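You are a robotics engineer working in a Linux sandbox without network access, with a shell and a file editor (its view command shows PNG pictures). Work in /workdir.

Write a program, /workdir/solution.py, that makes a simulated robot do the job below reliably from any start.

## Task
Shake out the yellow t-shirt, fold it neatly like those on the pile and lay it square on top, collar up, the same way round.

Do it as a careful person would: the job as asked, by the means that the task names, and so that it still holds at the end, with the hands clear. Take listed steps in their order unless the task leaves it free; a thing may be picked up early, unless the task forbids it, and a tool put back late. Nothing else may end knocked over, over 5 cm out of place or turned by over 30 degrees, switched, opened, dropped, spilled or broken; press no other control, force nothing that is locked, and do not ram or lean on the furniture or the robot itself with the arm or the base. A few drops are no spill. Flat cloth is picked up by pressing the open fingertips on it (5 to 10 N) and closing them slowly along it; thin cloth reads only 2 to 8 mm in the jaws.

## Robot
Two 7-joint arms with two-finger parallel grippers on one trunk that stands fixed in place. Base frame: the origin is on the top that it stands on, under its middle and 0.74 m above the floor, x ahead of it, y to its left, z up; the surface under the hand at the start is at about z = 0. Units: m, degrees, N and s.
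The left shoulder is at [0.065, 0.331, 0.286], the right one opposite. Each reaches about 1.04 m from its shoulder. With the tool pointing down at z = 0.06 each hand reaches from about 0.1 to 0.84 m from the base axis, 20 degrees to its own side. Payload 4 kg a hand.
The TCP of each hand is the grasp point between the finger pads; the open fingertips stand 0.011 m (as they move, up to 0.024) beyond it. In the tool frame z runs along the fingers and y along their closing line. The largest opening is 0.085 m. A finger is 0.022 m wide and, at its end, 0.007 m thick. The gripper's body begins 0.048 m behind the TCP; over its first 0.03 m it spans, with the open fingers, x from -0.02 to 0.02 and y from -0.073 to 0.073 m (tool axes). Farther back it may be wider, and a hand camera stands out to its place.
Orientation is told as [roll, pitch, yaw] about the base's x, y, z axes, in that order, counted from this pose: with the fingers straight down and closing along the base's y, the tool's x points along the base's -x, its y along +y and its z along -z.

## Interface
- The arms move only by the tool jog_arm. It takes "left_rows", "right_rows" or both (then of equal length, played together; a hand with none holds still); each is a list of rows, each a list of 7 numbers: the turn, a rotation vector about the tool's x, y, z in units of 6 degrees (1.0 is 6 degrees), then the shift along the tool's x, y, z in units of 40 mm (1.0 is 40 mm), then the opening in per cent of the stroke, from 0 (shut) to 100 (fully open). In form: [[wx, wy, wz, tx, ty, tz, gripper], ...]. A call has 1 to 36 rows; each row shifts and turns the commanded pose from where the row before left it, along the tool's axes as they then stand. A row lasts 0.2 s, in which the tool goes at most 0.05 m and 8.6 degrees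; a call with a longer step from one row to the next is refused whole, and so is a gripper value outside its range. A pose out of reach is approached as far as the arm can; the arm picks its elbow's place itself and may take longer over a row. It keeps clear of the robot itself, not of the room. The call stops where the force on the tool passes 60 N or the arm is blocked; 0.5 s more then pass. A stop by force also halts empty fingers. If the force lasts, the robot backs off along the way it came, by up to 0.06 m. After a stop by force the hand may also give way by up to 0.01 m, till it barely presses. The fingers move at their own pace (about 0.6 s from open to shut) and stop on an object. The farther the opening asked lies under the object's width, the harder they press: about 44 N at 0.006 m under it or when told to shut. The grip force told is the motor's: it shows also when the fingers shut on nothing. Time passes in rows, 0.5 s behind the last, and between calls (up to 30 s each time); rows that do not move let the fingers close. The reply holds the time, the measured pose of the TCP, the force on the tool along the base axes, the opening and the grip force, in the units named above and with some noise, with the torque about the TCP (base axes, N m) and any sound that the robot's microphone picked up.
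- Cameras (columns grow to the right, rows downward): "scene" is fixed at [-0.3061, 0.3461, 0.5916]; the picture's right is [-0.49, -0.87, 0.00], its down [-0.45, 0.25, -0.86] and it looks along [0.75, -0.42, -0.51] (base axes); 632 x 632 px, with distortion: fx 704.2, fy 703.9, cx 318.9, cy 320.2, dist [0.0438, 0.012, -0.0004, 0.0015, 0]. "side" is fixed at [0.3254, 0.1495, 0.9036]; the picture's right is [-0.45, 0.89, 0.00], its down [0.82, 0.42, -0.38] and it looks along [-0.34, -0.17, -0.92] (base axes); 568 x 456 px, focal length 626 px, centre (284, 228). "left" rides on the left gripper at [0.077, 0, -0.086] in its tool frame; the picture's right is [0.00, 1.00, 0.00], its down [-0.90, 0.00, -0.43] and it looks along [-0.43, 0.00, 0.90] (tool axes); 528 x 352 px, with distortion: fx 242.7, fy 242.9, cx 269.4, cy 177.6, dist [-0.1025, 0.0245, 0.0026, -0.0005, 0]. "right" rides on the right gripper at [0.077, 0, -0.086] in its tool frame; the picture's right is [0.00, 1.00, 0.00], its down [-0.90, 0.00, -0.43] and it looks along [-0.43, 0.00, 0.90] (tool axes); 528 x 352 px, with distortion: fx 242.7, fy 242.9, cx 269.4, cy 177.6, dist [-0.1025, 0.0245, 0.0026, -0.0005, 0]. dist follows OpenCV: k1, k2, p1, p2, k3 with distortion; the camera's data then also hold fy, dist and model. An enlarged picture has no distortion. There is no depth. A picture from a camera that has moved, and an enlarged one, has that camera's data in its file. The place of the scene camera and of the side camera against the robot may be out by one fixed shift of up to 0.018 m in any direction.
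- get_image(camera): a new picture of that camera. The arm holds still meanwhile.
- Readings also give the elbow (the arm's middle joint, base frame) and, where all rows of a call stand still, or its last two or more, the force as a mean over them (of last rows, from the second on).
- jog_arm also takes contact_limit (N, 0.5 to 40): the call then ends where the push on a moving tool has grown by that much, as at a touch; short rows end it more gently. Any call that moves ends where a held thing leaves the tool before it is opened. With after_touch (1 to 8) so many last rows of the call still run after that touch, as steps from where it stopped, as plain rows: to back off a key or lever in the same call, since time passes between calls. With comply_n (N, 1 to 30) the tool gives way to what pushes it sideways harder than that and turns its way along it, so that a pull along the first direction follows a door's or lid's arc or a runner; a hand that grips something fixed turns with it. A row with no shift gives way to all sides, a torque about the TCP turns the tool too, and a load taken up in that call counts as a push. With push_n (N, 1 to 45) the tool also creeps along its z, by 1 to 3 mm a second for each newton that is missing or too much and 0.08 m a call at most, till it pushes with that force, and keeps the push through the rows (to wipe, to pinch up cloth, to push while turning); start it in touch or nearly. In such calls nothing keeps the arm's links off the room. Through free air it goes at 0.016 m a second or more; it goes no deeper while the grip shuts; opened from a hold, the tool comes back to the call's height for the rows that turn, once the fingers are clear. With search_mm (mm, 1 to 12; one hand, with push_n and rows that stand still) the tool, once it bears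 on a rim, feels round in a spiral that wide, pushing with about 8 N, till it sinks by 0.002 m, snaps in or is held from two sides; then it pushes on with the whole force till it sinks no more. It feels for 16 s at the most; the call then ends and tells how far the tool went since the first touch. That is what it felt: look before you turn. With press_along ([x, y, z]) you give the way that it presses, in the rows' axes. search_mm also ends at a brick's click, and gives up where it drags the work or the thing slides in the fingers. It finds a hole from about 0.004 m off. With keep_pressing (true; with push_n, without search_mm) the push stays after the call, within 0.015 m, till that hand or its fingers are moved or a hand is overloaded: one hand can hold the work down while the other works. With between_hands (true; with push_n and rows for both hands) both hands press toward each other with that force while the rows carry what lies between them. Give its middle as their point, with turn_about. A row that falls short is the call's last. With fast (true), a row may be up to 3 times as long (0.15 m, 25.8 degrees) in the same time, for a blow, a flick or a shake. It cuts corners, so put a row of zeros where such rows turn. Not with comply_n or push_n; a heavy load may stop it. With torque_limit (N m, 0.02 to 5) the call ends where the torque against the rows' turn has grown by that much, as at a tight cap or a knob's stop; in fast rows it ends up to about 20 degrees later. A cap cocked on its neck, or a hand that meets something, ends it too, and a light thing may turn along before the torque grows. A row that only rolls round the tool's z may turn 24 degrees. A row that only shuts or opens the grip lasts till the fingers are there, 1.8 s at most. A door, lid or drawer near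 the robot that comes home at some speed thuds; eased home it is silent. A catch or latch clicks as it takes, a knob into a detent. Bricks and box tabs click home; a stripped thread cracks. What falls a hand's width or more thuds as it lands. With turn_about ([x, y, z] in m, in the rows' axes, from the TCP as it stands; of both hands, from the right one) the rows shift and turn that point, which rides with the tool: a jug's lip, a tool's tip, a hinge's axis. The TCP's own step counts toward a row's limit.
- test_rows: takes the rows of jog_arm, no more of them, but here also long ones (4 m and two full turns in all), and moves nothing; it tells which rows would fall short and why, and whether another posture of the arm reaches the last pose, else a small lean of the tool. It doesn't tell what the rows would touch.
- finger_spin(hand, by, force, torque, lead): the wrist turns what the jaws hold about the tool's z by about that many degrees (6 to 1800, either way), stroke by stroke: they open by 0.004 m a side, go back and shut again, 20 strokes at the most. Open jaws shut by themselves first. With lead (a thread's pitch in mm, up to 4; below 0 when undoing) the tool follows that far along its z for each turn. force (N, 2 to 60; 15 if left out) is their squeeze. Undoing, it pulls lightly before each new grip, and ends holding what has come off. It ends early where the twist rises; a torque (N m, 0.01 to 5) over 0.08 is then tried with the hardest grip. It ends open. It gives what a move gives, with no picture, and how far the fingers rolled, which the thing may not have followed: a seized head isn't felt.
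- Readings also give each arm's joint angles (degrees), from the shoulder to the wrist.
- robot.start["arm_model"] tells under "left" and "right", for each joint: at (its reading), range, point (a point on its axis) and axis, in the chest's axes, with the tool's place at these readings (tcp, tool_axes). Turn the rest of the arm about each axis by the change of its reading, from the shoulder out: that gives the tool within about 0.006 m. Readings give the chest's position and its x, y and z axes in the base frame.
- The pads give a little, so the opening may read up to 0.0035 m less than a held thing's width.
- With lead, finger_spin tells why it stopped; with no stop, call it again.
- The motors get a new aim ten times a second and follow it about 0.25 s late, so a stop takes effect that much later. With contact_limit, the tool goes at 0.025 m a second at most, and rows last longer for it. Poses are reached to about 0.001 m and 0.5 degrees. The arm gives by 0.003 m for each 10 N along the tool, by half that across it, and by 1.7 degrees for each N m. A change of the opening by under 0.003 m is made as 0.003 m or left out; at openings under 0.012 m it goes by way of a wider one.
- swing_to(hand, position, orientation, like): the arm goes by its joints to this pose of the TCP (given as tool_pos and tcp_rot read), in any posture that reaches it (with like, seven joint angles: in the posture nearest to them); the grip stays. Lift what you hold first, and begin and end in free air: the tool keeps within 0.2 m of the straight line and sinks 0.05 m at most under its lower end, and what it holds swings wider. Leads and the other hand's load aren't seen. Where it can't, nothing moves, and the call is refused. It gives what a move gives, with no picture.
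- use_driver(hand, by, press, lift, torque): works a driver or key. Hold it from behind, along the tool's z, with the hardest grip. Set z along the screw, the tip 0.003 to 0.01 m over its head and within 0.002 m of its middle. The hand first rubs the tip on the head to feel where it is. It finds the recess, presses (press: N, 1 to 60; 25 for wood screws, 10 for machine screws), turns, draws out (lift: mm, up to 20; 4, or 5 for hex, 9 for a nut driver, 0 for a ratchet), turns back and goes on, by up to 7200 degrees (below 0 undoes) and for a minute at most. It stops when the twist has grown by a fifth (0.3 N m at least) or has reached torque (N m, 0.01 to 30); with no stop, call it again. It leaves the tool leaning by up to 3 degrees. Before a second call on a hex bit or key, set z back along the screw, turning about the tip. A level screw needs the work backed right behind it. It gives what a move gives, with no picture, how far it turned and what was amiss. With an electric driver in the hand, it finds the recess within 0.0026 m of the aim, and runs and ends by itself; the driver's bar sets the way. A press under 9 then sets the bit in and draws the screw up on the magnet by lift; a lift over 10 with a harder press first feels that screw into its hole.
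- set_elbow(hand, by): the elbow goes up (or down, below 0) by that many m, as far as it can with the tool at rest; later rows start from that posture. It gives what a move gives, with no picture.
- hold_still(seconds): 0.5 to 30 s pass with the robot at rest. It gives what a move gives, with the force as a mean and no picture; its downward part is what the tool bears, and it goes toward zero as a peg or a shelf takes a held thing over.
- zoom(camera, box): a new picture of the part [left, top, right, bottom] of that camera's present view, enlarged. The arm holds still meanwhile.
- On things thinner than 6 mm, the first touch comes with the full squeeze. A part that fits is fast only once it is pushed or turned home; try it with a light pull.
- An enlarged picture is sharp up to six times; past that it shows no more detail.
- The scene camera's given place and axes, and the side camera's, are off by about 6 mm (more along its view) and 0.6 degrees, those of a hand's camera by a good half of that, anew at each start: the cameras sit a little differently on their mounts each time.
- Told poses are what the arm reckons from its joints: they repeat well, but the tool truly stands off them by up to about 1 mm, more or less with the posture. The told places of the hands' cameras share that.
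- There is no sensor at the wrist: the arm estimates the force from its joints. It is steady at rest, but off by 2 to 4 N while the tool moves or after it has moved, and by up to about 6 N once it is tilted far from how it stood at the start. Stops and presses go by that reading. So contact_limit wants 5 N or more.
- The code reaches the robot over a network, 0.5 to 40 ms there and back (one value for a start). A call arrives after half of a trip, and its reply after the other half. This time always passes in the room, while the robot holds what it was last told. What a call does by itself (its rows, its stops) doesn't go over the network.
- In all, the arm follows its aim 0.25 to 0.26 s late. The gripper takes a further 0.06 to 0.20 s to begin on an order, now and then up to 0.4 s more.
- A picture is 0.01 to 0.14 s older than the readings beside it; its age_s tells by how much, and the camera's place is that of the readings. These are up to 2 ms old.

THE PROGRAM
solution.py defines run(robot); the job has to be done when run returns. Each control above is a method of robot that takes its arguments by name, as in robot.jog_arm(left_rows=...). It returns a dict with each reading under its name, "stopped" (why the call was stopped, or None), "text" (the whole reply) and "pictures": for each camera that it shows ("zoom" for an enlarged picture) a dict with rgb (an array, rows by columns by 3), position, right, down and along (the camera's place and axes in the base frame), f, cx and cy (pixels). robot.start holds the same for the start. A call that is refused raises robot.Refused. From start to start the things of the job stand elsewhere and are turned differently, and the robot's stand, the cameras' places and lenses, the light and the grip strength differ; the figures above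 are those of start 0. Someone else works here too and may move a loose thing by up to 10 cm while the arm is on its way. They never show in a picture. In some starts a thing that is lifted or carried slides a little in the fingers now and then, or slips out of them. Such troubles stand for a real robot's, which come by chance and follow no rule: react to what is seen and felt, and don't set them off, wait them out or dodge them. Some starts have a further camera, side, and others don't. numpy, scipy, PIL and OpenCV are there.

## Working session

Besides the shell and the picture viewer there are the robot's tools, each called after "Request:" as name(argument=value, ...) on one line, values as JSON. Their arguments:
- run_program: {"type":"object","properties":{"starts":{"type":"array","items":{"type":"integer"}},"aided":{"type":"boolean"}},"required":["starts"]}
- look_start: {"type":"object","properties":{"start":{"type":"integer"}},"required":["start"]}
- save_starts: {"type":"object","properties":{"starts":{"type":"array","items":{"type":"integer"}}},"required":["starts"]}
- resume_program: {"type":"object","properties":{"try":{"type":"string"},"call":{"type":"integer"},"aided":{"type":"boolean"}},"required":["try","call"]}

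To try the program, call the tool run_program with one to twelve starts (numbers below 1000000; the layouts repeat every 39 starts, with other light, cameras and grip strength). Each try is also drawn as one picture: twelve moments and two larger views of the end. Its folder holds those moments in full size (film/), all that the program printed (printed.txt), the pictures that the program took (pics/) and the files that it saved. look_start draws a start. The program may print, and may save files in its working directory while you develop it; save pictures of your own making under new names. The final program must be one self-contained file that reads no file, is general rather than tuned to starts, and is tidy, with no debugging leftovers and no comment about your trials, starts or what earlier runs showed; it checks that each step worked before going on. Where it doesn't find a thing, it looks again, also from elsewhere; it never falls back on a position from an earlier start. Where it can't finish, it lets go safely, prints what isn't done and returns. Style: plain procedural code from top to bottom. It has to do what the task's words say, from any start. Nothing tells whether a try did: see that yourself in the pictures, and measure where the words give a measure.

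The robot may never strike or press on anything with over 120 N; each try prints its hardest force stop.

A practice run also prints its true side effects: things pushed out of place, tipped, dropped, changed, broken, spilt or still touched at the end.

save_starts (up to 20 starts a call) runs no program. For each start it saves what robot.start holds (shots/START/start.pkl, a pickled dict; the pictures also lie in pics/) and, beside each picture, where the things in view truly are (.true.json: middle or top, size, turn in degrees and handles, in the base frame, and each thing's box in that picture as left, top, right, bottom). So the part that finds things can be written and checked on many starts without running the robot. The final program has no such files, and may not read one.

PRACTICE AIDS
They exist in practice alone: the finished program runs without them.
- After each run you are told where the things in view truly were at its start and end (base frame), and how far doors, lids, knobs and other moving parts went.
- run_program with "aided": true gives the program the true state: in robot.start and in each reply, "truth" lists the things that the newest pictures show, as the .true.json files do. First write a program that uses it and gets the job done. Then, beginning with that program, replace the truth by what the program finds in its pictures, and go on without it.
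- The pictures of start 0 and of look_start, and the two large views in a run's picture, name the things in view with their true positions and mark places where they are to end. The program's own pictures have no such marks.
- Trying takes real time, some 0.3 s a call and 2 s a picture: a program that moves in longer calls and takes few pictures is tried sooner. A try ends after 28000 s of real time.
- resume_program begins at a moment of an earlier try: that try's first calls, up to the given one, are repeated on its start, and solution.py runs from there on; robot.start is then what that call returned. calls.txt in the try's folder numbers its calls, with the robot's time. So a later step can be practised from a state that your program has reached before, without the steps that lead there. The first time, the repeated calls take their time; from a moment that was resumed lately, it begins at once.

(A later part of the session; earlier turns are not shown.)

View /workdir/v/a.png

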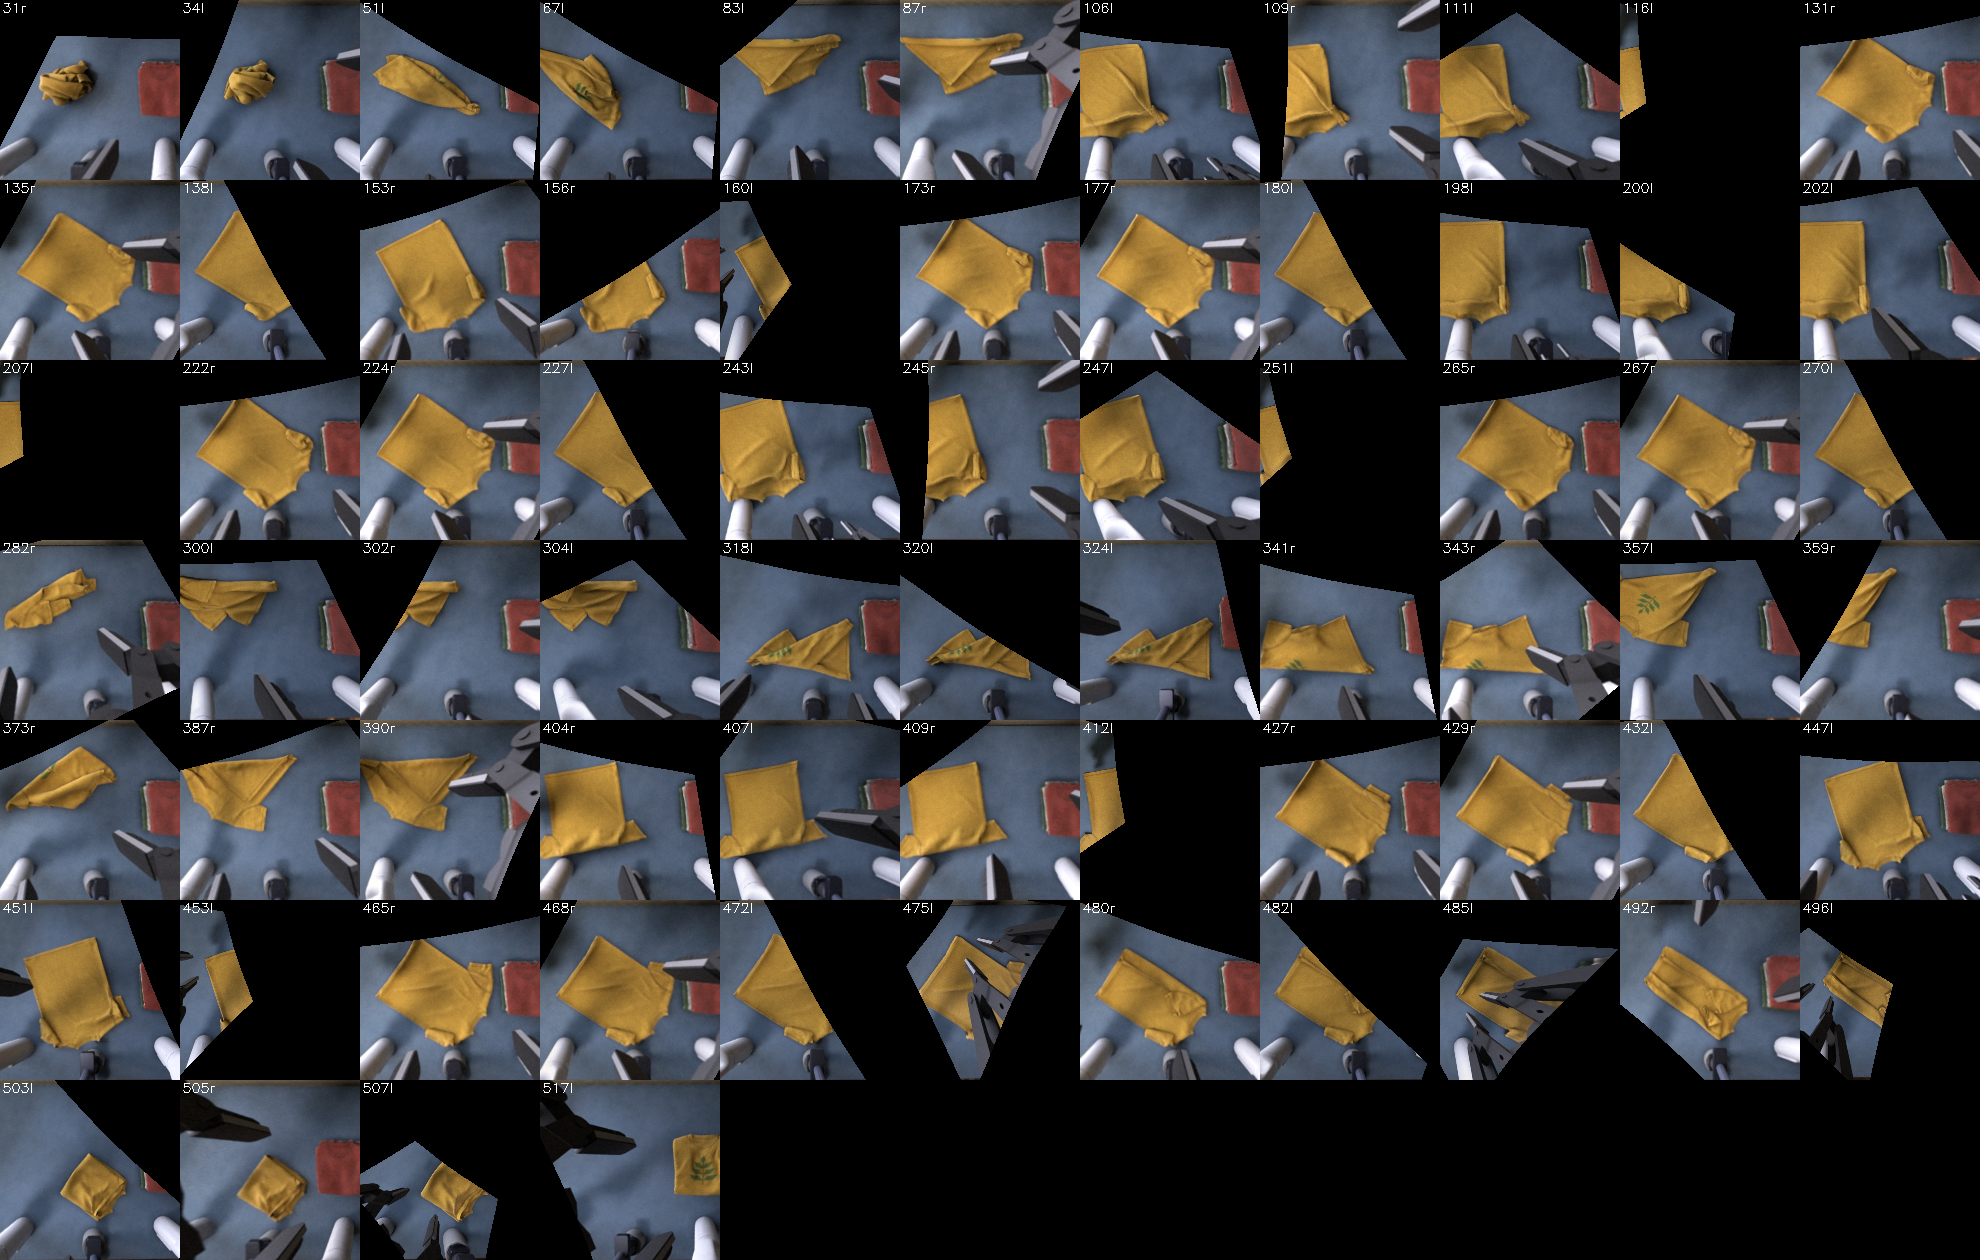

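View /workdir/v/b.png

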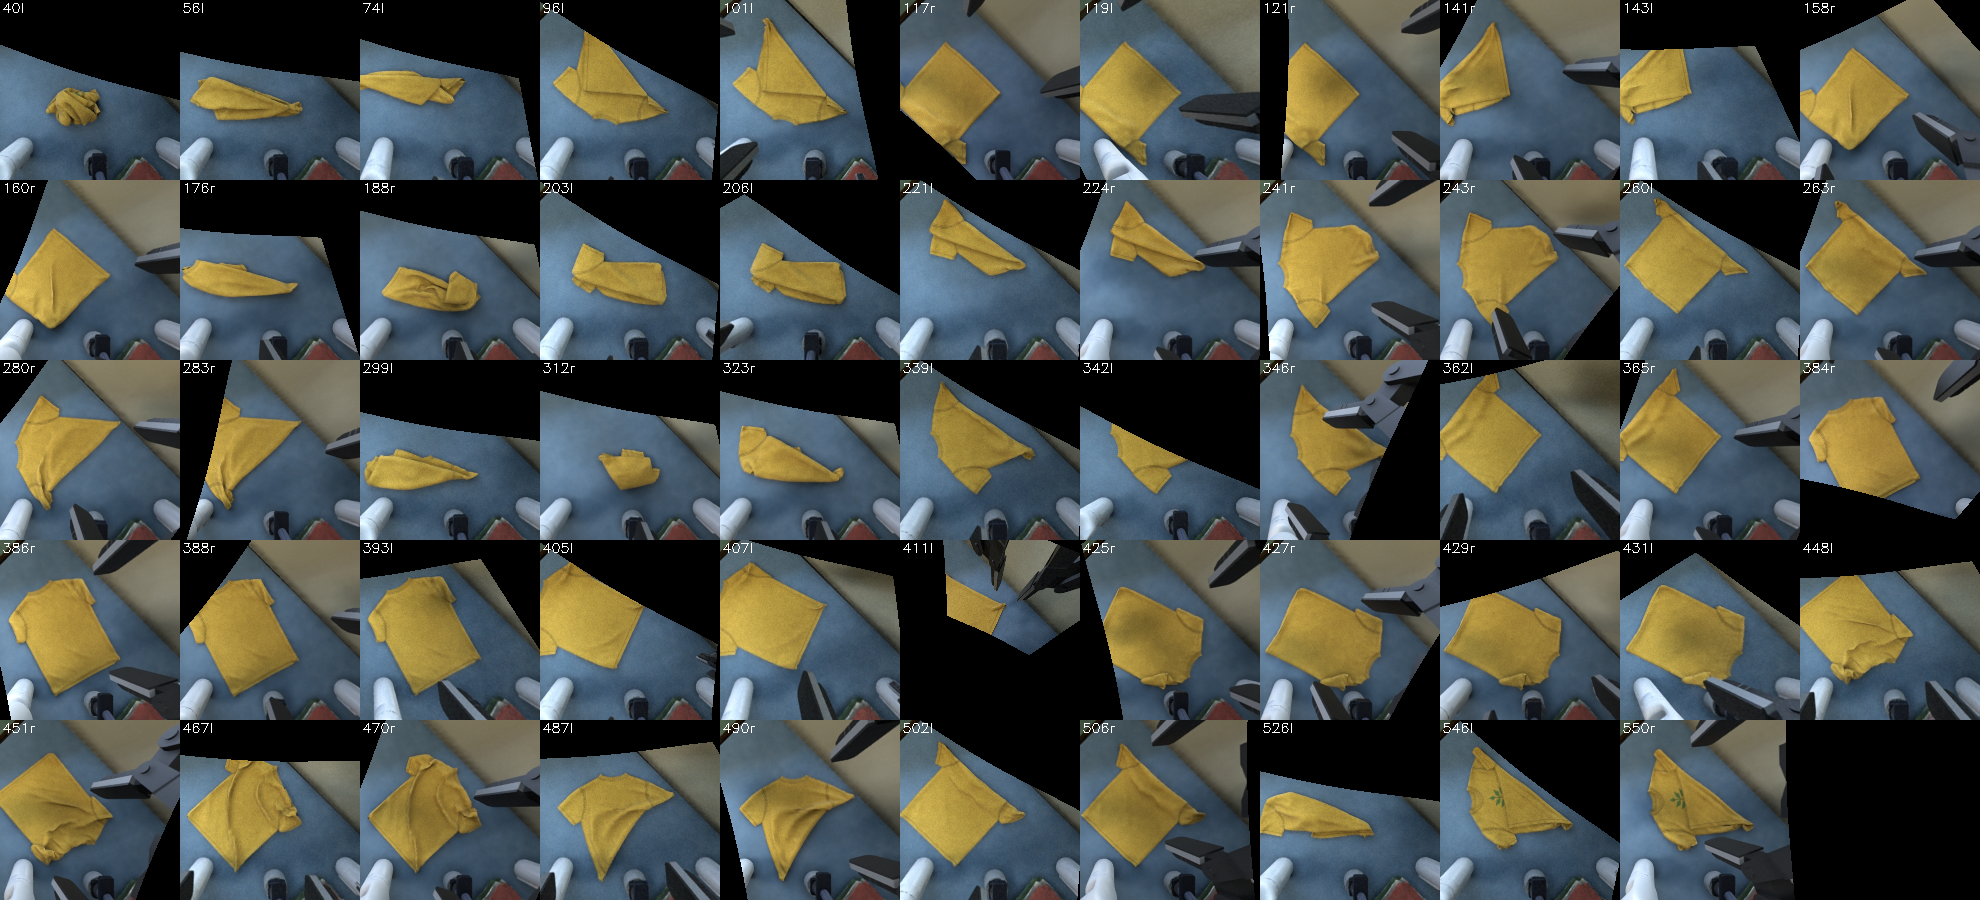

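```bash
cd /workdir; wc -l src/*.py; cat src/10_head.py src/20_arms.py
```

```text
  103 src/10_head.py
  436 src/20_arms.py
  162 src/30_see.py
  189 src/40_room.py
  169 src/50_shirt.py
  299 src/60_handle.py
  293 src/70_fold.py
 1651 total
"""Shake out the yellow t-shirt, fold it like those on the pile and lay it on top.

The shirt is hung up by its far ends and laid down again until its hem shows and its back is up. Held
by the hem it is shaken and laid flat. Then both sides and the lower half are folded onto its back,
and the parcel is turned over as it is carried onto the pile. Every step starts from a new look.

A pose is seven numbers: the place of the fingertips (x, y, z), the tilt wanted toward x and y, the
yaw (degrees) and the opening (per cent). A path is an array of poses. A cost tells how far a pose or
a place falls short of the room that it needs; nothing is begun that costs more than ROOM_LIMIT.
"""
from contextlib import suppress
from itertools import chain, permutations, product

import cv2
import numpy as np
from scipy.ndimage import map_coordinates, maximum_filter1d
from scipy.spatial.transform import Rotation

HANDS = ("left", "right")
SIDE = {"left": 1, "right": -1}
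OTHER = {"left": "right", "right": "left"}
FOOT = {"left": np.array([0.06, 0.33]), "right": np.array([0.06, -0.33])}
SHOULDER_Z, UPPER_ARM, FOREARM, HAND_LENGTH = 0.286, 0.421, 0.314, 0.334
STROKE = 0.085
LAST_START, TIME_LIMIT = 1100, 1500  # seconds after which the job is not begun anew, and after which spreading is given up
ROOM_LIMIT = 0.075
TOOL_DOWN = np.diag([-1.0, 1.0, -1.0])
POST = (([-0.015, 0, 0.0], [-0.015, 0, 0.08], 0.052), ([0.025, 0, 0.1], [-0.11, 0, 0.1], 0.035),  # the trunk's parts: ends and radius
        ([-0.005, 0, 0.1], [-0.128, 0, 0.64], 0.034), ([-0.128, 0, 0.64], [-0.1, 0, 0.85], 0.04))

state = {}  # the robot, its last reply and what is known of the room


class Trouble(Exception):
    """A step did not work as it should."""


class NoRoom(Trouble):
    """A step was not begun, as the arms have no room for it."""


# ---------------------------------------------------------------- geometry

def unit(degrees):
    angle = np.radians(degrees)
    return np.stack([np.cos(angle), np.sin(angle)], -1)


def bearing(vector):
    return np.degrees(np.arctan2(vector[..., 1], vector[..., 0]))


def wrapped(degrees):
    return (degrees + 180) % 360 - 180


def length(vector):
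    return np.sqrt(np.einsum("...i,...i", vector, vector))


def direction(vector):
    return vector / np.maximum(length(vector), 1e-9)[..., None]


def leftward(vector):
    return np.stack([-vector[..., 1], vector[..., 0]], -1)


def over(value):
    return np.maximum(value, 0.0)


def joined(plane, height):
    return np.concatenate([plane, np.broadcast_to(height, plane.shape[:-1])[..., None]], -1)


def gap_to_line(point, start, end):
    """Distance from a point to the stretch between start and end."""
    line = np.subtract(end, start)
    share = np.clip(np.sum((point - start) * line, -1) / np.maximum(np.sum(line * line, -1), 1e-9), 0, 1)
    return length(start + share[..., None] * line - point)


def placed(frame, points):
    """Table places of points given as (ahead, left) in a frame (x, y, bearing), or in many frames."""
    ahead, points = unit(frame[..., 2])[..., None, :], np.asarray(points)
    return frame[..., None, :2] + points[..., :1] * ahead + points[..., 1:] * leftward(ahead)


def local(frame, places):
    ahead = unit(frame[2])
    return (places - frame[:2]) @ np.array([ahead, leftward(ahead)]).T


def lattice(*steps):
    return np.stack(np.meshgrid(*steps, indexing="ij"), -1).reshape(-1, len(steps))


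def resampled(path, at):
    """A path's poses at these, also fractional, places in it."""
    return np.stack([np.interp(at, np.arange(len(path)), column) for column in path.T], -1)


# ---------------------------------------------------------------- what the arms can do

def bends(out, up):
    """Shoulder and elbow angles that put the wrist this far out from the shoulder and above it."""
    span = np.clip(np.hypot(out, up), 0.15, UPPER_ARM + FOREARM - 0.001)
    shoulder = np.arctan2(out, up) - np.arccos((UPPER_ARM ** 2 + span ** 2 - FOREARM ** 2) / (2 * UPPER_ARM * span))
    elbow = np.arccos((span ** 2 - UPPER_ARM ** 2 - FOREARM ** 2) / (2 * UPPER_ARM * FOREARM))
    return np.degrees(shoulder), np.degrees(elbow)


def limits(span, bend):
    """Cost of this span from shoulder to wrist and this bend of the wrist."""
    return over(span - 0.724) + over(0.252 - span) + 0.004 * over(bend - 108)


def posture(reach, height, lean):
    """Shoulder, elbow and wrist angles of an arm in one upright plane, and the cost of its joint limits."""
    out = reach - HAND_LENGTH * np.sin(np.radians(lean))
    up = height + HAND_LENGTH * np.cos(np.radians(lean)) - SHOULDER_Z
    shoulder, elbow = bends(out, up)
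    wrist = 180 - lean - shoulder - elbow
    return shoulder, elbow, wrist, limits(np.hypot(out, up), wrist)


def lean_range():
    """The least and the most outward lean of the tool for each centimetre of reach and height."""
    leans = np.arange(-60.0, 90.0)
    cost = posture(np.arange(130)[:, None, None] / 100, np.arange(90)[:, None] / 100, leans)[3]
    return leans[np.argmin(cost + 1e-7 * leans, -1)], leans[np.argmin(cost - 1e-7 * leans, -1)]


LEAN_RANGE = lean_range()
HAND_BALLS = np.array([[0.25, 0, 0, 0.048], [0.19, 0.05, 0, 0.045], [0.11, 0.06, 0, 0.035], [0.18, 0, 0.02, 0.048],
                       [0.18, 0, -0.02, 0.048], [0.1, 0, 0.03, 0.04], [0.1, 0, -0.03, 0.04],
                       [0.02, 0, 0, 0.025]])  # behind the fingertips, toward the camera, along the jaws; radius
BALL_RADII = np.r_[0.05, 0.05, 0.05, 0.055, 0.045, 0.042, 0.047, HAND_BALLS[:, 3]]
WANDER = np.r_[0.01, 0.015, 0.025, 0.035, 0.027, 0.02, 0.013, np.zeros(8)]  # more room, as the arm picks its elbow's place


def lean_of(hand, path):
    """The tool's lean toward x and y: as near to the tilt wanted as the arm's joints allow."""
    out = path[..., :2] - FOOT[hand]
    cells = np.reshape([length(out), path[..., 2]], (2, -1)) * 100
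    least, most = (map_coordinates(table, cells, order=1, mode="nearest").reshape(path.shape[:-1]) for table in LEAN_RANGE)
    wanted = np.sum(path[..., 3:5] * direction(out), -1)
    return path[..., 3:5] + (np.clip(wanted, least, most) - wanted)[..., None] * direction(out)


def azimuth_of(hand, path):
    """Bearing of the fingertips from the arm's foot; behind it, it is counted the way round that the wrist stands."""
    out = path[..., :2] - FOOT[hand]
    wrist = bearing(out - 0.004 * path[..., 3:5])
    return wrist + wrapped(bearing(out) - wrist)


def twist_of(hand, path):
    """How far the yaw lies from the middle of the last joint's range."""
    return path[..., 5] - azimuth_of(hand, path) - 180 * SIDE[hand]


def along_jaws(path, lean):
    """The part of a lean that would lift one finger off the table, for the poses that touch it."""
    jaws = unit(path[..., 5] + 90)
    return np.sum(lean * jaws, -1, keepdims=True) * jaws * (path[..., 2:3] < 0.01)


def settled(hand, path):
    """The path with the lean that the arm needs taken into its tilt, as far as that lifts no finger off the table."""
    path = np.array(path)
    for _ in range(4):
        forced = lean_of(hand, path) - path[..., 3:5]
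        path[..., 3:5] += forced - along_jaws(path, forced)
    return path


def tool_axes(hand, path):
    tip = Rotation.from_rotvec(joined(-leftward(lean_of(hand, path)), 0.0), degrees=True)
    return (tip * Rotation.from_rotvec(path[:, 5:6] * [0, 0, 1], degrees=True)).as_matrix() @ TOOL_DOWN


def fingertips(opening):
    """How far the fingertips stand beyond the TCP."""
    return np.interp(opening, [0, 20, 40, 60, 80, 100], [0.024, 0.025, 0.024, 0.021, 0.017, 0.011])


def poses(places, height, jaws, opening=0.0, slope=0.0):
    """Poses over these places with the jaws closing along this bearing and the fingers tilted toward it by slope."""
    tilt = np.asarray(slope)[..., None] * unit(jaws)
    return np.stack(np.broadcast_arrays(places[..., 0], places[..., 1], height, tilt[..., 0], tilt[..., 1], jaws - 90.0, opening), -1)


def polar_poses(hand, azimuth, reach, height, twist, opening=0.0):
    places = FOOT[hand] + np.asarray(reach)[..., None] * unit(azimuth)
    return poses(places, height, azimuth + 180 * SIDE[hand] + twist + 90, opening)


def arm_balls(hand, path):
    """Middles of balls that fill the arm, from the shoulder to the fingertips, cameras included."""
    tip, lean = path[..., :3], np.radians(lean_of(hand, path))
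    back = joined(-direction(lean) * np.sin(length(lean))[..., None], np.cos(length(lean)))
    shoulder, wrist = joined(FOOT[hand], SHOULDER_Z), tip + HAND_LENGTH * back
    out = wrist[..., :2] - FOOT[hand]
    angle = np.radians(bends(length(out), wrist[..., 2] - SHOULDER_Z)[0])
    upper = UPPER_ARM * joined(direction(out) * np.sin(angle)[..., None], np.cos(angle))
    fore, halfway = wrist - shoulder - upper, direction(back + [0, 0, 1])
    level = joined(unit(np.stack([path[..., 5] + 180, path[..., 5] + 90])), 0.0)
    camera, jaws = level - 2 * np.sum(level * halfway, -1, keepdims=True) * halfway
    return np.stack([shoulder + upper * share for share in (0, 0.33, 0.67, 1)]
                    + [wrist - fore * share for share in (0.67, 0.33, 0)]
                    + [tip + back * ball[0] + camera * ball[1] + jaws * ball[2] for ball in HAND_BALLS], -2)


def tight(gap):
    """Cost of passing something with this little room."""
    return 5 * over(0.025 - gap) + 0.1 * over(0.09 - gap)


def wall_gap(balls):
    """How far an arm stays from the walls, and its hand from the table's edges."""
    room = np.concatenate([read_map("wall", balls[..., 2:7, :2]), read_map("edge", balls[..., 7:, :2])], -1)
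    return (room - (BALL_RADII + WANDER)[2:]).min(-1)


def strain(hand, path):
    """Cost of each pose of one arm: joint limits, walls, the table and its edges, the pile, the post and the arms' feet."""
    balls, twist = arm_balls(hand, path), np.abs(twist_of(hand, path))
    shoulder, elbow, wrist, tip = (balls[..., n, :] for n in (0, 3, 6, -1))
    bend = np.degrees(np.arccos(np.clip(np.sum(direction(wrist - elbow) * direction(tip - wrist), -1), -1, 1)))
    cost = 8 * limits(length(wrist - shoulder), bend) + 0.004 * over(twist - 150) + 1e-5 * twist
    least, most = state["azimuths"][hand]
    cost += 0.004 * over(np.abs(bearing(wrist - shoulder) - (most + least) / 2) - (most - least) / 2)
    lean = lean_of(hand, path)
    cost += (0.0005 * length(lean) + 0.03 * over(length(lean) - 33)) * (path[..., 2] < 0.01)
    cost += tight(wall_gap(balls))
    below = balls[..., 9:14, 2]
    if "pile" in state:
        pile = state["pile"]
        spread = np.where(path[..., 2, None, None] < 0.01, 0.043, 0.025) * unit(path[..., 5:6] + [90, -90])
        knuckles = (path[..., :2] - 0.0007 * lean)[..., None, :] + spread
        cost += 5 * over(0.055 - beyond_box(pile["frame"], pile["size"], knuckles).min(-1)) * (path[..., 2] < pile["height"])
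        beside = beyond_box(pile["frame"], pile["size"], balls[..., 9:14, :2])
        below = np.minimum(below, np.hypot(over(beside), below - pile["height"]))
    cost += 5 * over(0.008 + BALL_RADII[9:14] - below).max(-1)
    feet = tuple((joined(FOOT[arm], 0.0), joined(FOOT[arm], 0.33), 0.05 if arm == hand else 0.07) for arm in HANDS)
    radii = BALL_RADII + over(WANDER - 0.02)
    gaps = [gap_to_line(balls[..., 3:, :], start, end) - radius - radii[3:] for start, end, radius in POST + feet]
    return cost + tight(np.min(gaps, (0, -1)))


def nearness(left, right):
    """Cost of the balls of one arm coming near those of the other."""
    radii = np.float32(BALL_RADII + WANDER)
    gaps = np.sqrt(sum((left[..., None, axis] - right[..., None, :, axis]) ** 2 for axis in range(3)))
    return tight((gaps - (radii[:, None] + radii)).min((-1, -2)))


def clash(left, right):
    return nearness(arm_balls("left", left), arm_balls("right", right))


def crowding(hand, balls):
    """Cost of one arm coming near the other, which waits wherever it is least in the way."""
    return np.min([nearness(balls, waiting) for waiting in state["waiting"][OTHER[hand]]], 0)


def off_tilt(hand, path, first):
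    """Cost of leaning off the tilt that was first wanted, above all where that lifts one finger off the table."""
    off = lean_of(hand, path) - first[..., 3:5]
    askew = length(along_jaws(path, off)) / (1 + (np.sum(along_jaws(path, off) * first[..., 3:5], -1) > 0.1))
    return 6e-4 * length(off) + 0.0027 * askew + 0.02 * over(askew - 7)


def nudged(path, nudges):
    """The path tilted by each of the nudges, across and along the jaws."""
    tried = np.array([path] * len(nudges))
    for pose, (across, along) in zip(tried, nudges):
        pose[..., 3:5] += across * unit(path[..., 5]) + along * unit(path[..., 5] + 90)
    return tried


def turnings(paths):
    """For many paths of one or both hands, each way of turning the jaws, and what its poses cost if well tilted."""
    choices = {hand: [] for hand in paths}
    for (hand, path), more in product(paths.items(), (0, 1)):
        halves = np.floor(twist_of(hand, path).mean(-1) / 180)[:, None, None] + more
        way = settled(hand, path) - halves * [0, 0, 0, 0, 0, 180, 0]
        tried = nudged(way, [(0, 0), (-12, 0), (12, 0), (0, -7), (0, 7)])
        choices[hand].append((way, np.float32(arm_balls(hand, tried)), strain(hand, tried) + off_tilt(hand, tried, way)))
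    for choice in product(*choices.values()):
        ways, balls, costs = zip(*choice)
        if len(paths) == 1:
            company = crowding(*paths, balls[0])
        else:
            company = np.min([more + nearness(balls[0], other) for other, more in zip(balls[1], costs[1])], 0)
        yield dict(zip(paths, ways)), (costs[0] + company).min(0)


def pose_costs(paths):
    cost, balls = sum(strain(hand, path) for hand, path in paths.items()), [arm_balls(hand, path) for hand, path in paths.items()]
    return cost + (crowding(*paths, *balls) if len(paths) == 1 else nearness(*balls))


def eased(paths):
    """The paths with the tools tilted, pose by pose, wherever that gives the arms more room there or halfway to the next."""
    first, paths = paths, dict(paths)
    for step, hand in product((4, 14, 4, 9, 4, 6, 3, 3, 3, 2, 2, 2), paths):
        tried = nudged(paths[hand], step * lattice([0, -1, 1], [0, -1, 1]))
        beside = {arm: np.array([np.vstack([path[:1], path[:-1]]), np.vstack([path[1:], path[-1:]])])[:, None] for arm, path in paths.items()}
        poses_tried = {**paths, hand: tried}
        cost = pose_costs(poses_tried) + off_tilt(hand, tried, first[hand])
        cost += pose_costs({arm: (poses_tried[arm] + beside[arm]) / 2 for arm in paths}).sum(0) / 2
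        cost += 1e-5 * np.sum(length(tried[..., 3:5] - beside[hand][..., 3:5]) ** 2, 0)
        paths[hand] = tried[cost.argmin(0), np.arange(tried.shape[1])]
    return paths


def share_out(paths):
    """Ways to give one or two paths to the hands."""
    if len(paths) == 1:
        return [{hand: paths[0]} for hand in HANDS]
    return [dict(zip(HANDS, order)) for order in (paths, paths[::-1])]


def job_cost(paths):
    """For many pairs of paths, what the hardest pose costs at the least."""
    return np.min([cost.max(-1) for way in share_out(paths) for _, cost in turnings(way)], 0)


def burden(cost):
    """One figure for the costs along the last axis, in which the worst counts most."""
    return cost.sum(-1) + 4 * cost.max(-1) + 20 * over(cost.max(-1) - 0.04)


def easiest(ways, extra=0.0, any_tilt=False):
    """The number and the paths of the best among ways, each of which has many paths for its hands."""
    options = list(chain(*map(turnings, ways)))
    extra, tried = np.broadcast_to(extra, len(options[0][1])), set()
    for weight in (1, 0.2, 0):  # where the favourites have no room, the extra cost counts for less
        totals, checked = np.array([burden(cost) + weight * extra for _, cost in options]), []
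        picks = [(row, number) for row in range(len(options)) for number in totals[row].argsort()[:2]]
        for row, number in sorted(set(picks) - tried, key=totals.__getitem__)[:6]:
            tried.add((row, number))
            first = {hand: path[number] for hand, path in options[row][0].items()}
            paths = eased(first)
            cost = pose_costs({hand: resampled(path, np.arange(6 * len(path) - 5) / 6) for hand, path in paths.items()})
            cost = maximum_filter1d(cost, 3)[::3]
            has_room = cost.max() < ROOM_LIMIT
            cost[::2] += np.max([off_tilt(hand, paths[hand], first[hand]) for hand in paths], 0)
            if cost.max() < ROOM_LIMIT or has_room and any_tilt:
                checked.append((extra[number] + burden(cost), number, paths))
        if checked:
            return min(checked, key=lambda plan: plan[0])[1:]
    raise NoRoom("the arms have no room for the next step")


# ---------------------------------------------------------------- moving

def command(name, **arguments):
    """Give the robot an order and keep its reply; only a touch that was asked for may stop it."""
    try:
        state["reply"] = getattr(state["robot"], name)(**arguments)
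    except state["robot"].Refused as refusal:
        raise NoRoom(f"the robot refused: {refusal}")
    if state["reply"]["stopped"] and "contact_limit" not in arguments:
        raise Trouble(f"the arm was stopped: {state['reply']['stopped']}")


def tool_now(hand):
    reply = state["reply"]
    axes = Rotation.from_euler("xyz", reply[hand + "_tcp_rot"], degrees=True).as_matrix() @ TOOL_DOWN
    return np.array(reply[hand + "_tool_pos"]), axes


def where(hand):
    """The pose that a hand has now."""
    place, axes = tool_now(hand)
    pose = np.r_[place + fingertips(state["opening"][hand]) * axes[:, 2], 0, 0, 0, state["opening"][hand]]
    lean = direction(axes[:2, 2]) * np.degrees(np.arccos(np.clip(-axes[2, 2], -1, 1)))
    upright = Rotation.from_rotvec(joined(leftward(lean), 0.0), degrees=True).as_matrix() @ axes
    pose[3:6] = *lean, bearing(-upright[:2, 0])
    pose[5] -= 360 * np.round((twist_of(hand, pose) + SIDE[hand] * state["reply"][hand + "_joint angles"][6]) / 360)
    return pose


def changed(pose, shift=(0.0, 0.0), height=None, opening=None):
    pose = np.array(pose)
    pose[..., :2] += shift
    pose[..., 2] = pose[..., 2] if height is None else height
    pose[..., 6] = pose[..., 6] if opening is None else opening
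    return pose


def in_rows(paths, pace, turn):
    """Poses along the hands' paths that lie one row apart."""
    shares, effort = np.linspace(0, 1, 801), 1e-9
    for hand, path in paths.items():
        fine = resampled(path, shares * (len(path) - 1))
        axes = Rotation.from_matrix(tool_axes(hand, fine))
        turned = np.degrees((axes[:-1].inv() * axes[1:]).magnitude())
        effort = np.maximum(effort, np.maximum(length(np.diff(fine[:, :3], axis=0)) / pace, turned / turn))
    spent = np.r_[0, effort.cumsum()]
    at = np.interp(np.linspace(0, spent[-1], int(np.ceil(spent[-1])) + 1)[1:], spent, shares)
    return {hand: resampled(path, at * (len(path) - 1)) for hand, path in paths.items()}


def move(*steps, pace=0.045, **options):
    """Take the hands through the steps, each of which holds a pose or a path for each moving hand."""
    paths = {hand: where(hand)[None] for hand in steps[0]}
    for step in steps:
        legs = {hand: np.vstack([paths[hand][-1], step[hand]]) for hand in paths}
        for hand, leg in in_rows(legs, pace, 24 if options.get("fast") else 8).items():
            paths[hand] = np.vstack([paths[hand], leg])
    rows = {}
    for hand, path in paths.items():
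        axes = tool_axes(hand, path)
        places = path[:, :3] - fingertips(path[:, 6:]) * axes[:, :, 2]
        before = Rotation.from_matrix(axes[:-1]).inv()
        turns = (before * Rotation.from_matrix(axes[1:])).as_rotvec(degrees=True) / 6
        rows[hand] = np.c_[turns, before.apply(np.diff(places, axis=0)) / 0.04, np.clip(path[1:, 6], 0, 100)]
    count = len(path) - 1
    for part in np.array_split(np.arange(count), 1 if options else (count + 17) // 18):
        state["opening"].update({hand: rows[hand][part[-1], 6] for hand in rows})
        command("jog_arm", **{hand + "_rows": rows[hand][part].tolist() for hand in rows}, **options)
        for hand, path in {} if options else paths.items():
            keep_on_course(hand, path[part[-1] + 1])


def keep_on_course(hand, goal):
    """Check that a hand has got to its goal; in free air, set right an arm that has twisted or fallen short."""
    angles = np.abs(wrapped(np.array(state["reply"][hand + "_joint angles"])))
    if goal[2] > ground(goal[:2]) + 0.09 and (max(angles[2], angles[4] / 3) > 15 or length(where(hand)[:3] - goal[:3]) > 0.01):
        swing(hand, goal)
    if length(where(hand)[:3] - goal[:3]) > 0.03:
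        raise Trouble(f"the {hand} hand did not get to its place")


def swing(hand, pose):
    """Go to a pose by the joints, if the robot finds a way, so that the arm ends in its plain, upright posture."""
    axes, out = tool_axes(hand, pose[None])[0], pose[:2] - FOOT[hand]
    shoulder, elbow, wrist, _ = posture(length(out), pose[2], lean_of(hand, pose) @ direction(out))
    angles = [-SIDE[hand] * azimuth_of(hand, pose), shoulder, 0, elbow, 0, wrist, -SIDE[hand] * twist_of(hand, pose)]
    with suppress(NoRoom):
        command("swing_to", hand=hand, position=(pose[:3] - fingertips(state["opening"][hand]) * axes[:, 2]).tolist(),
                orientation=Rotation.from_matrix(axes @ TOOL_DOWN).as_euler("xyz", degrees=True).tolist(),
                like=[float(angle) for angle in angles])


PULLS = np.array([0, 0.08, 0.2, 0.5, 0.55])  # how far an arm may draw in on its way,
TUCKS = ((0.25, 0), (0.24, 0), (0.22, 0), (0.17, 0), (0.16, 0.45))  # down to which reach, and rising to which height


def arcs(hand, start, goal, clear):
    """Ways round the arm's foot from pose to pose, more or less drawn in and above the height clear."""
    ends, share = np.array([start, goal]), np.linspace(0, 1, 21)
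    polar = azimuth_of(hand, ends), length(ends[:, :2] - FOOT[hand]), twist_of(hand, ends)
    middle, ways = np.minimum(4 * np.minimum(share, 1 - share), 1), []
    for pull, (least, rise) in zip(PULLS, TUCKS):
        turned = np.clip(2 * share - 0.5, 0, 1) if rise else share
        azimuth, reach, twist = (np.interp(turned, [0, 1], part) for part in polar)
        way, drawn = resampled(ends, turned), reach - middle * np.clip(reach - least, 0, pull)
        way[:, [0, 1, 5]] = polar_poses(hand, azimuth, drawn, 0.0, twist)[:, [0, 1, 5]]
        way[:, 2] = np.maximum(way[:, 2] + middle * over(rise - way[:, 2]), clear)
        way[:, 3:5] -= (0 if rise else 200) * over(np.minimum(reach, 0.25) - drawn)[:, None] * unit(azimuth)
        ways.append(way)
    return ways


def route(starts, goals, clear):
    """The cost and the paths of the best way for both hands, going together or one after the other."""
    steps = np.arange(41)
    timings = ((steps / 2, steps / 2, 0.0), (steps, steps - 20, 0.003), (steps - 20, steps, 0.003))
    lefts, rights, costs = [], [], []
    for (left, left_cost), (right, right_cost), (left_at, right_at, delay) in product(
            *(zip(arcs(hand, starts[hand], goals[hand], clear), 0.02 * PULLS) for hand in HANDS), timings):
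        lefts.append(resampled(left, left_at))
        rights.append(resampled(right, right_at))
        costs.append(left_cost + right_cost + delay)
    lefts, rights = np.array(lefts), np.array(rights)
    along = strain("left", lefts) + strain("right", rights) + clash(lefts, rights)
    costs = costs + along.max(-1) - along[:, [0, -1]].max(-1)
    best = costs.argmin()
    return costs[best], {"left": np.vstack([lefts[best], goals["left"]]), "right": np.vstack([rights[best], goals["right"]])}


def rests(hand, twist, opening):
    """Poses all round an arm's foot at which it may wait."""
    azimuth, reach, height = lattice(np.arange(-165, 166, 15), [0.2, 0.3, 0.42], [0.25, 0.33, 0.42]).T
    return polar_poses(hand, azimuth, reach, height, np.clip(twist, -140, 140), opening)


def drawn_in(hand, pose, clear):
    """A pose near the arm's foot, with the twist and the opening of the one given."""
    waits = rests(hand, twist_of(hand, pose), pose[6])
    return waits[np.argmin(strain(hand, waits) + 0.3 * length(waits[:, :2] - FOOT[hand] - [0.1, 0]) + over(clear - waits[:, 2]))]


def travel(goals, clear):
    """Take both hands to their goals through free air, if need be by way of a place where both are drawn in."""
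    starts = {hand: where(hand) for hand in HANDS}
    cost, paths = route(starts, goals, clear)
    plans = [(cost, [paths])]
    for ends in (starts, goals) if cost > 0.04 else ():
        drawn = {hand: drawn_in(hand, changed(ends[hand], opening=goals[hand][6]), clear) for hand in HANDS}
        costs, legs = zip(route(starts, drawn, clear), route(drawn, goals, clear))
        plans.append((sum(costs) + over(pose_costs(drawn) - max(pose_costs(starts), pose_costs(goals))), legs))
    for paths in min(plans, key=lambda plan: plan[0])[1]:
        gaps = [wall_gap(arm_balls(hand, path)) for hand, path in paths.items()]
        if any(gap.min() < min(gap[0], 0) - 0.035 for gap in gaps):
            raise NoRoom("the way there leads too close to a wall")
        move({hand: path[0] for hand, path in paths.items()}, paths)


def handiest(hand, goals, cost):
    """The cost and the pose of the best of some goals for a hand, with the way there counted in."""
    best = np.argsort(cost)[:40]
    ways = np.array([arcs(hand, where(hand), goal, 0.13) for goal in goals[best]])
    cost = cost[best] + 3 * over(strain(hand, ways).max(-1).min(-1) - 0.03)
    return cost.min(), goals[best[cost.argmin()]]


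def out_of_the_way(hand, path):
    """Where a hand best waits while the other one follows a path."""
    now = where(hand)
    waits = np.vstack([rests(hand, twist_of(hand, now), now[6]), changed(now, height=max(now[2], 0.25))])
    pair = {hand: waits[:, None], OTHER[hand]: path[None]}
    near = over(0.3 - length(waits[:, None, :2] - path[:, :2]).min(-1))
    cost = strain(hand, waits) + clash(pair["left"], pair["right"]).max(-1) + 0.4 * near
    return handiest(hand, waits, cost + 0.02 * length(waits[:, :3] - now[:3]))[1]


def go_to(paths, clear=0.13):
    """Take the hands to where their paths begin; a hand without one makes room."""
    firsts = eased({hand: path[:1] for hand, path in paths.items()})
    travel({hand: firsts[hand][0] if hand in paths else out_of_the_way(hand, paths[OTHER[hand]]) for hand in HANDS}, clear)
```

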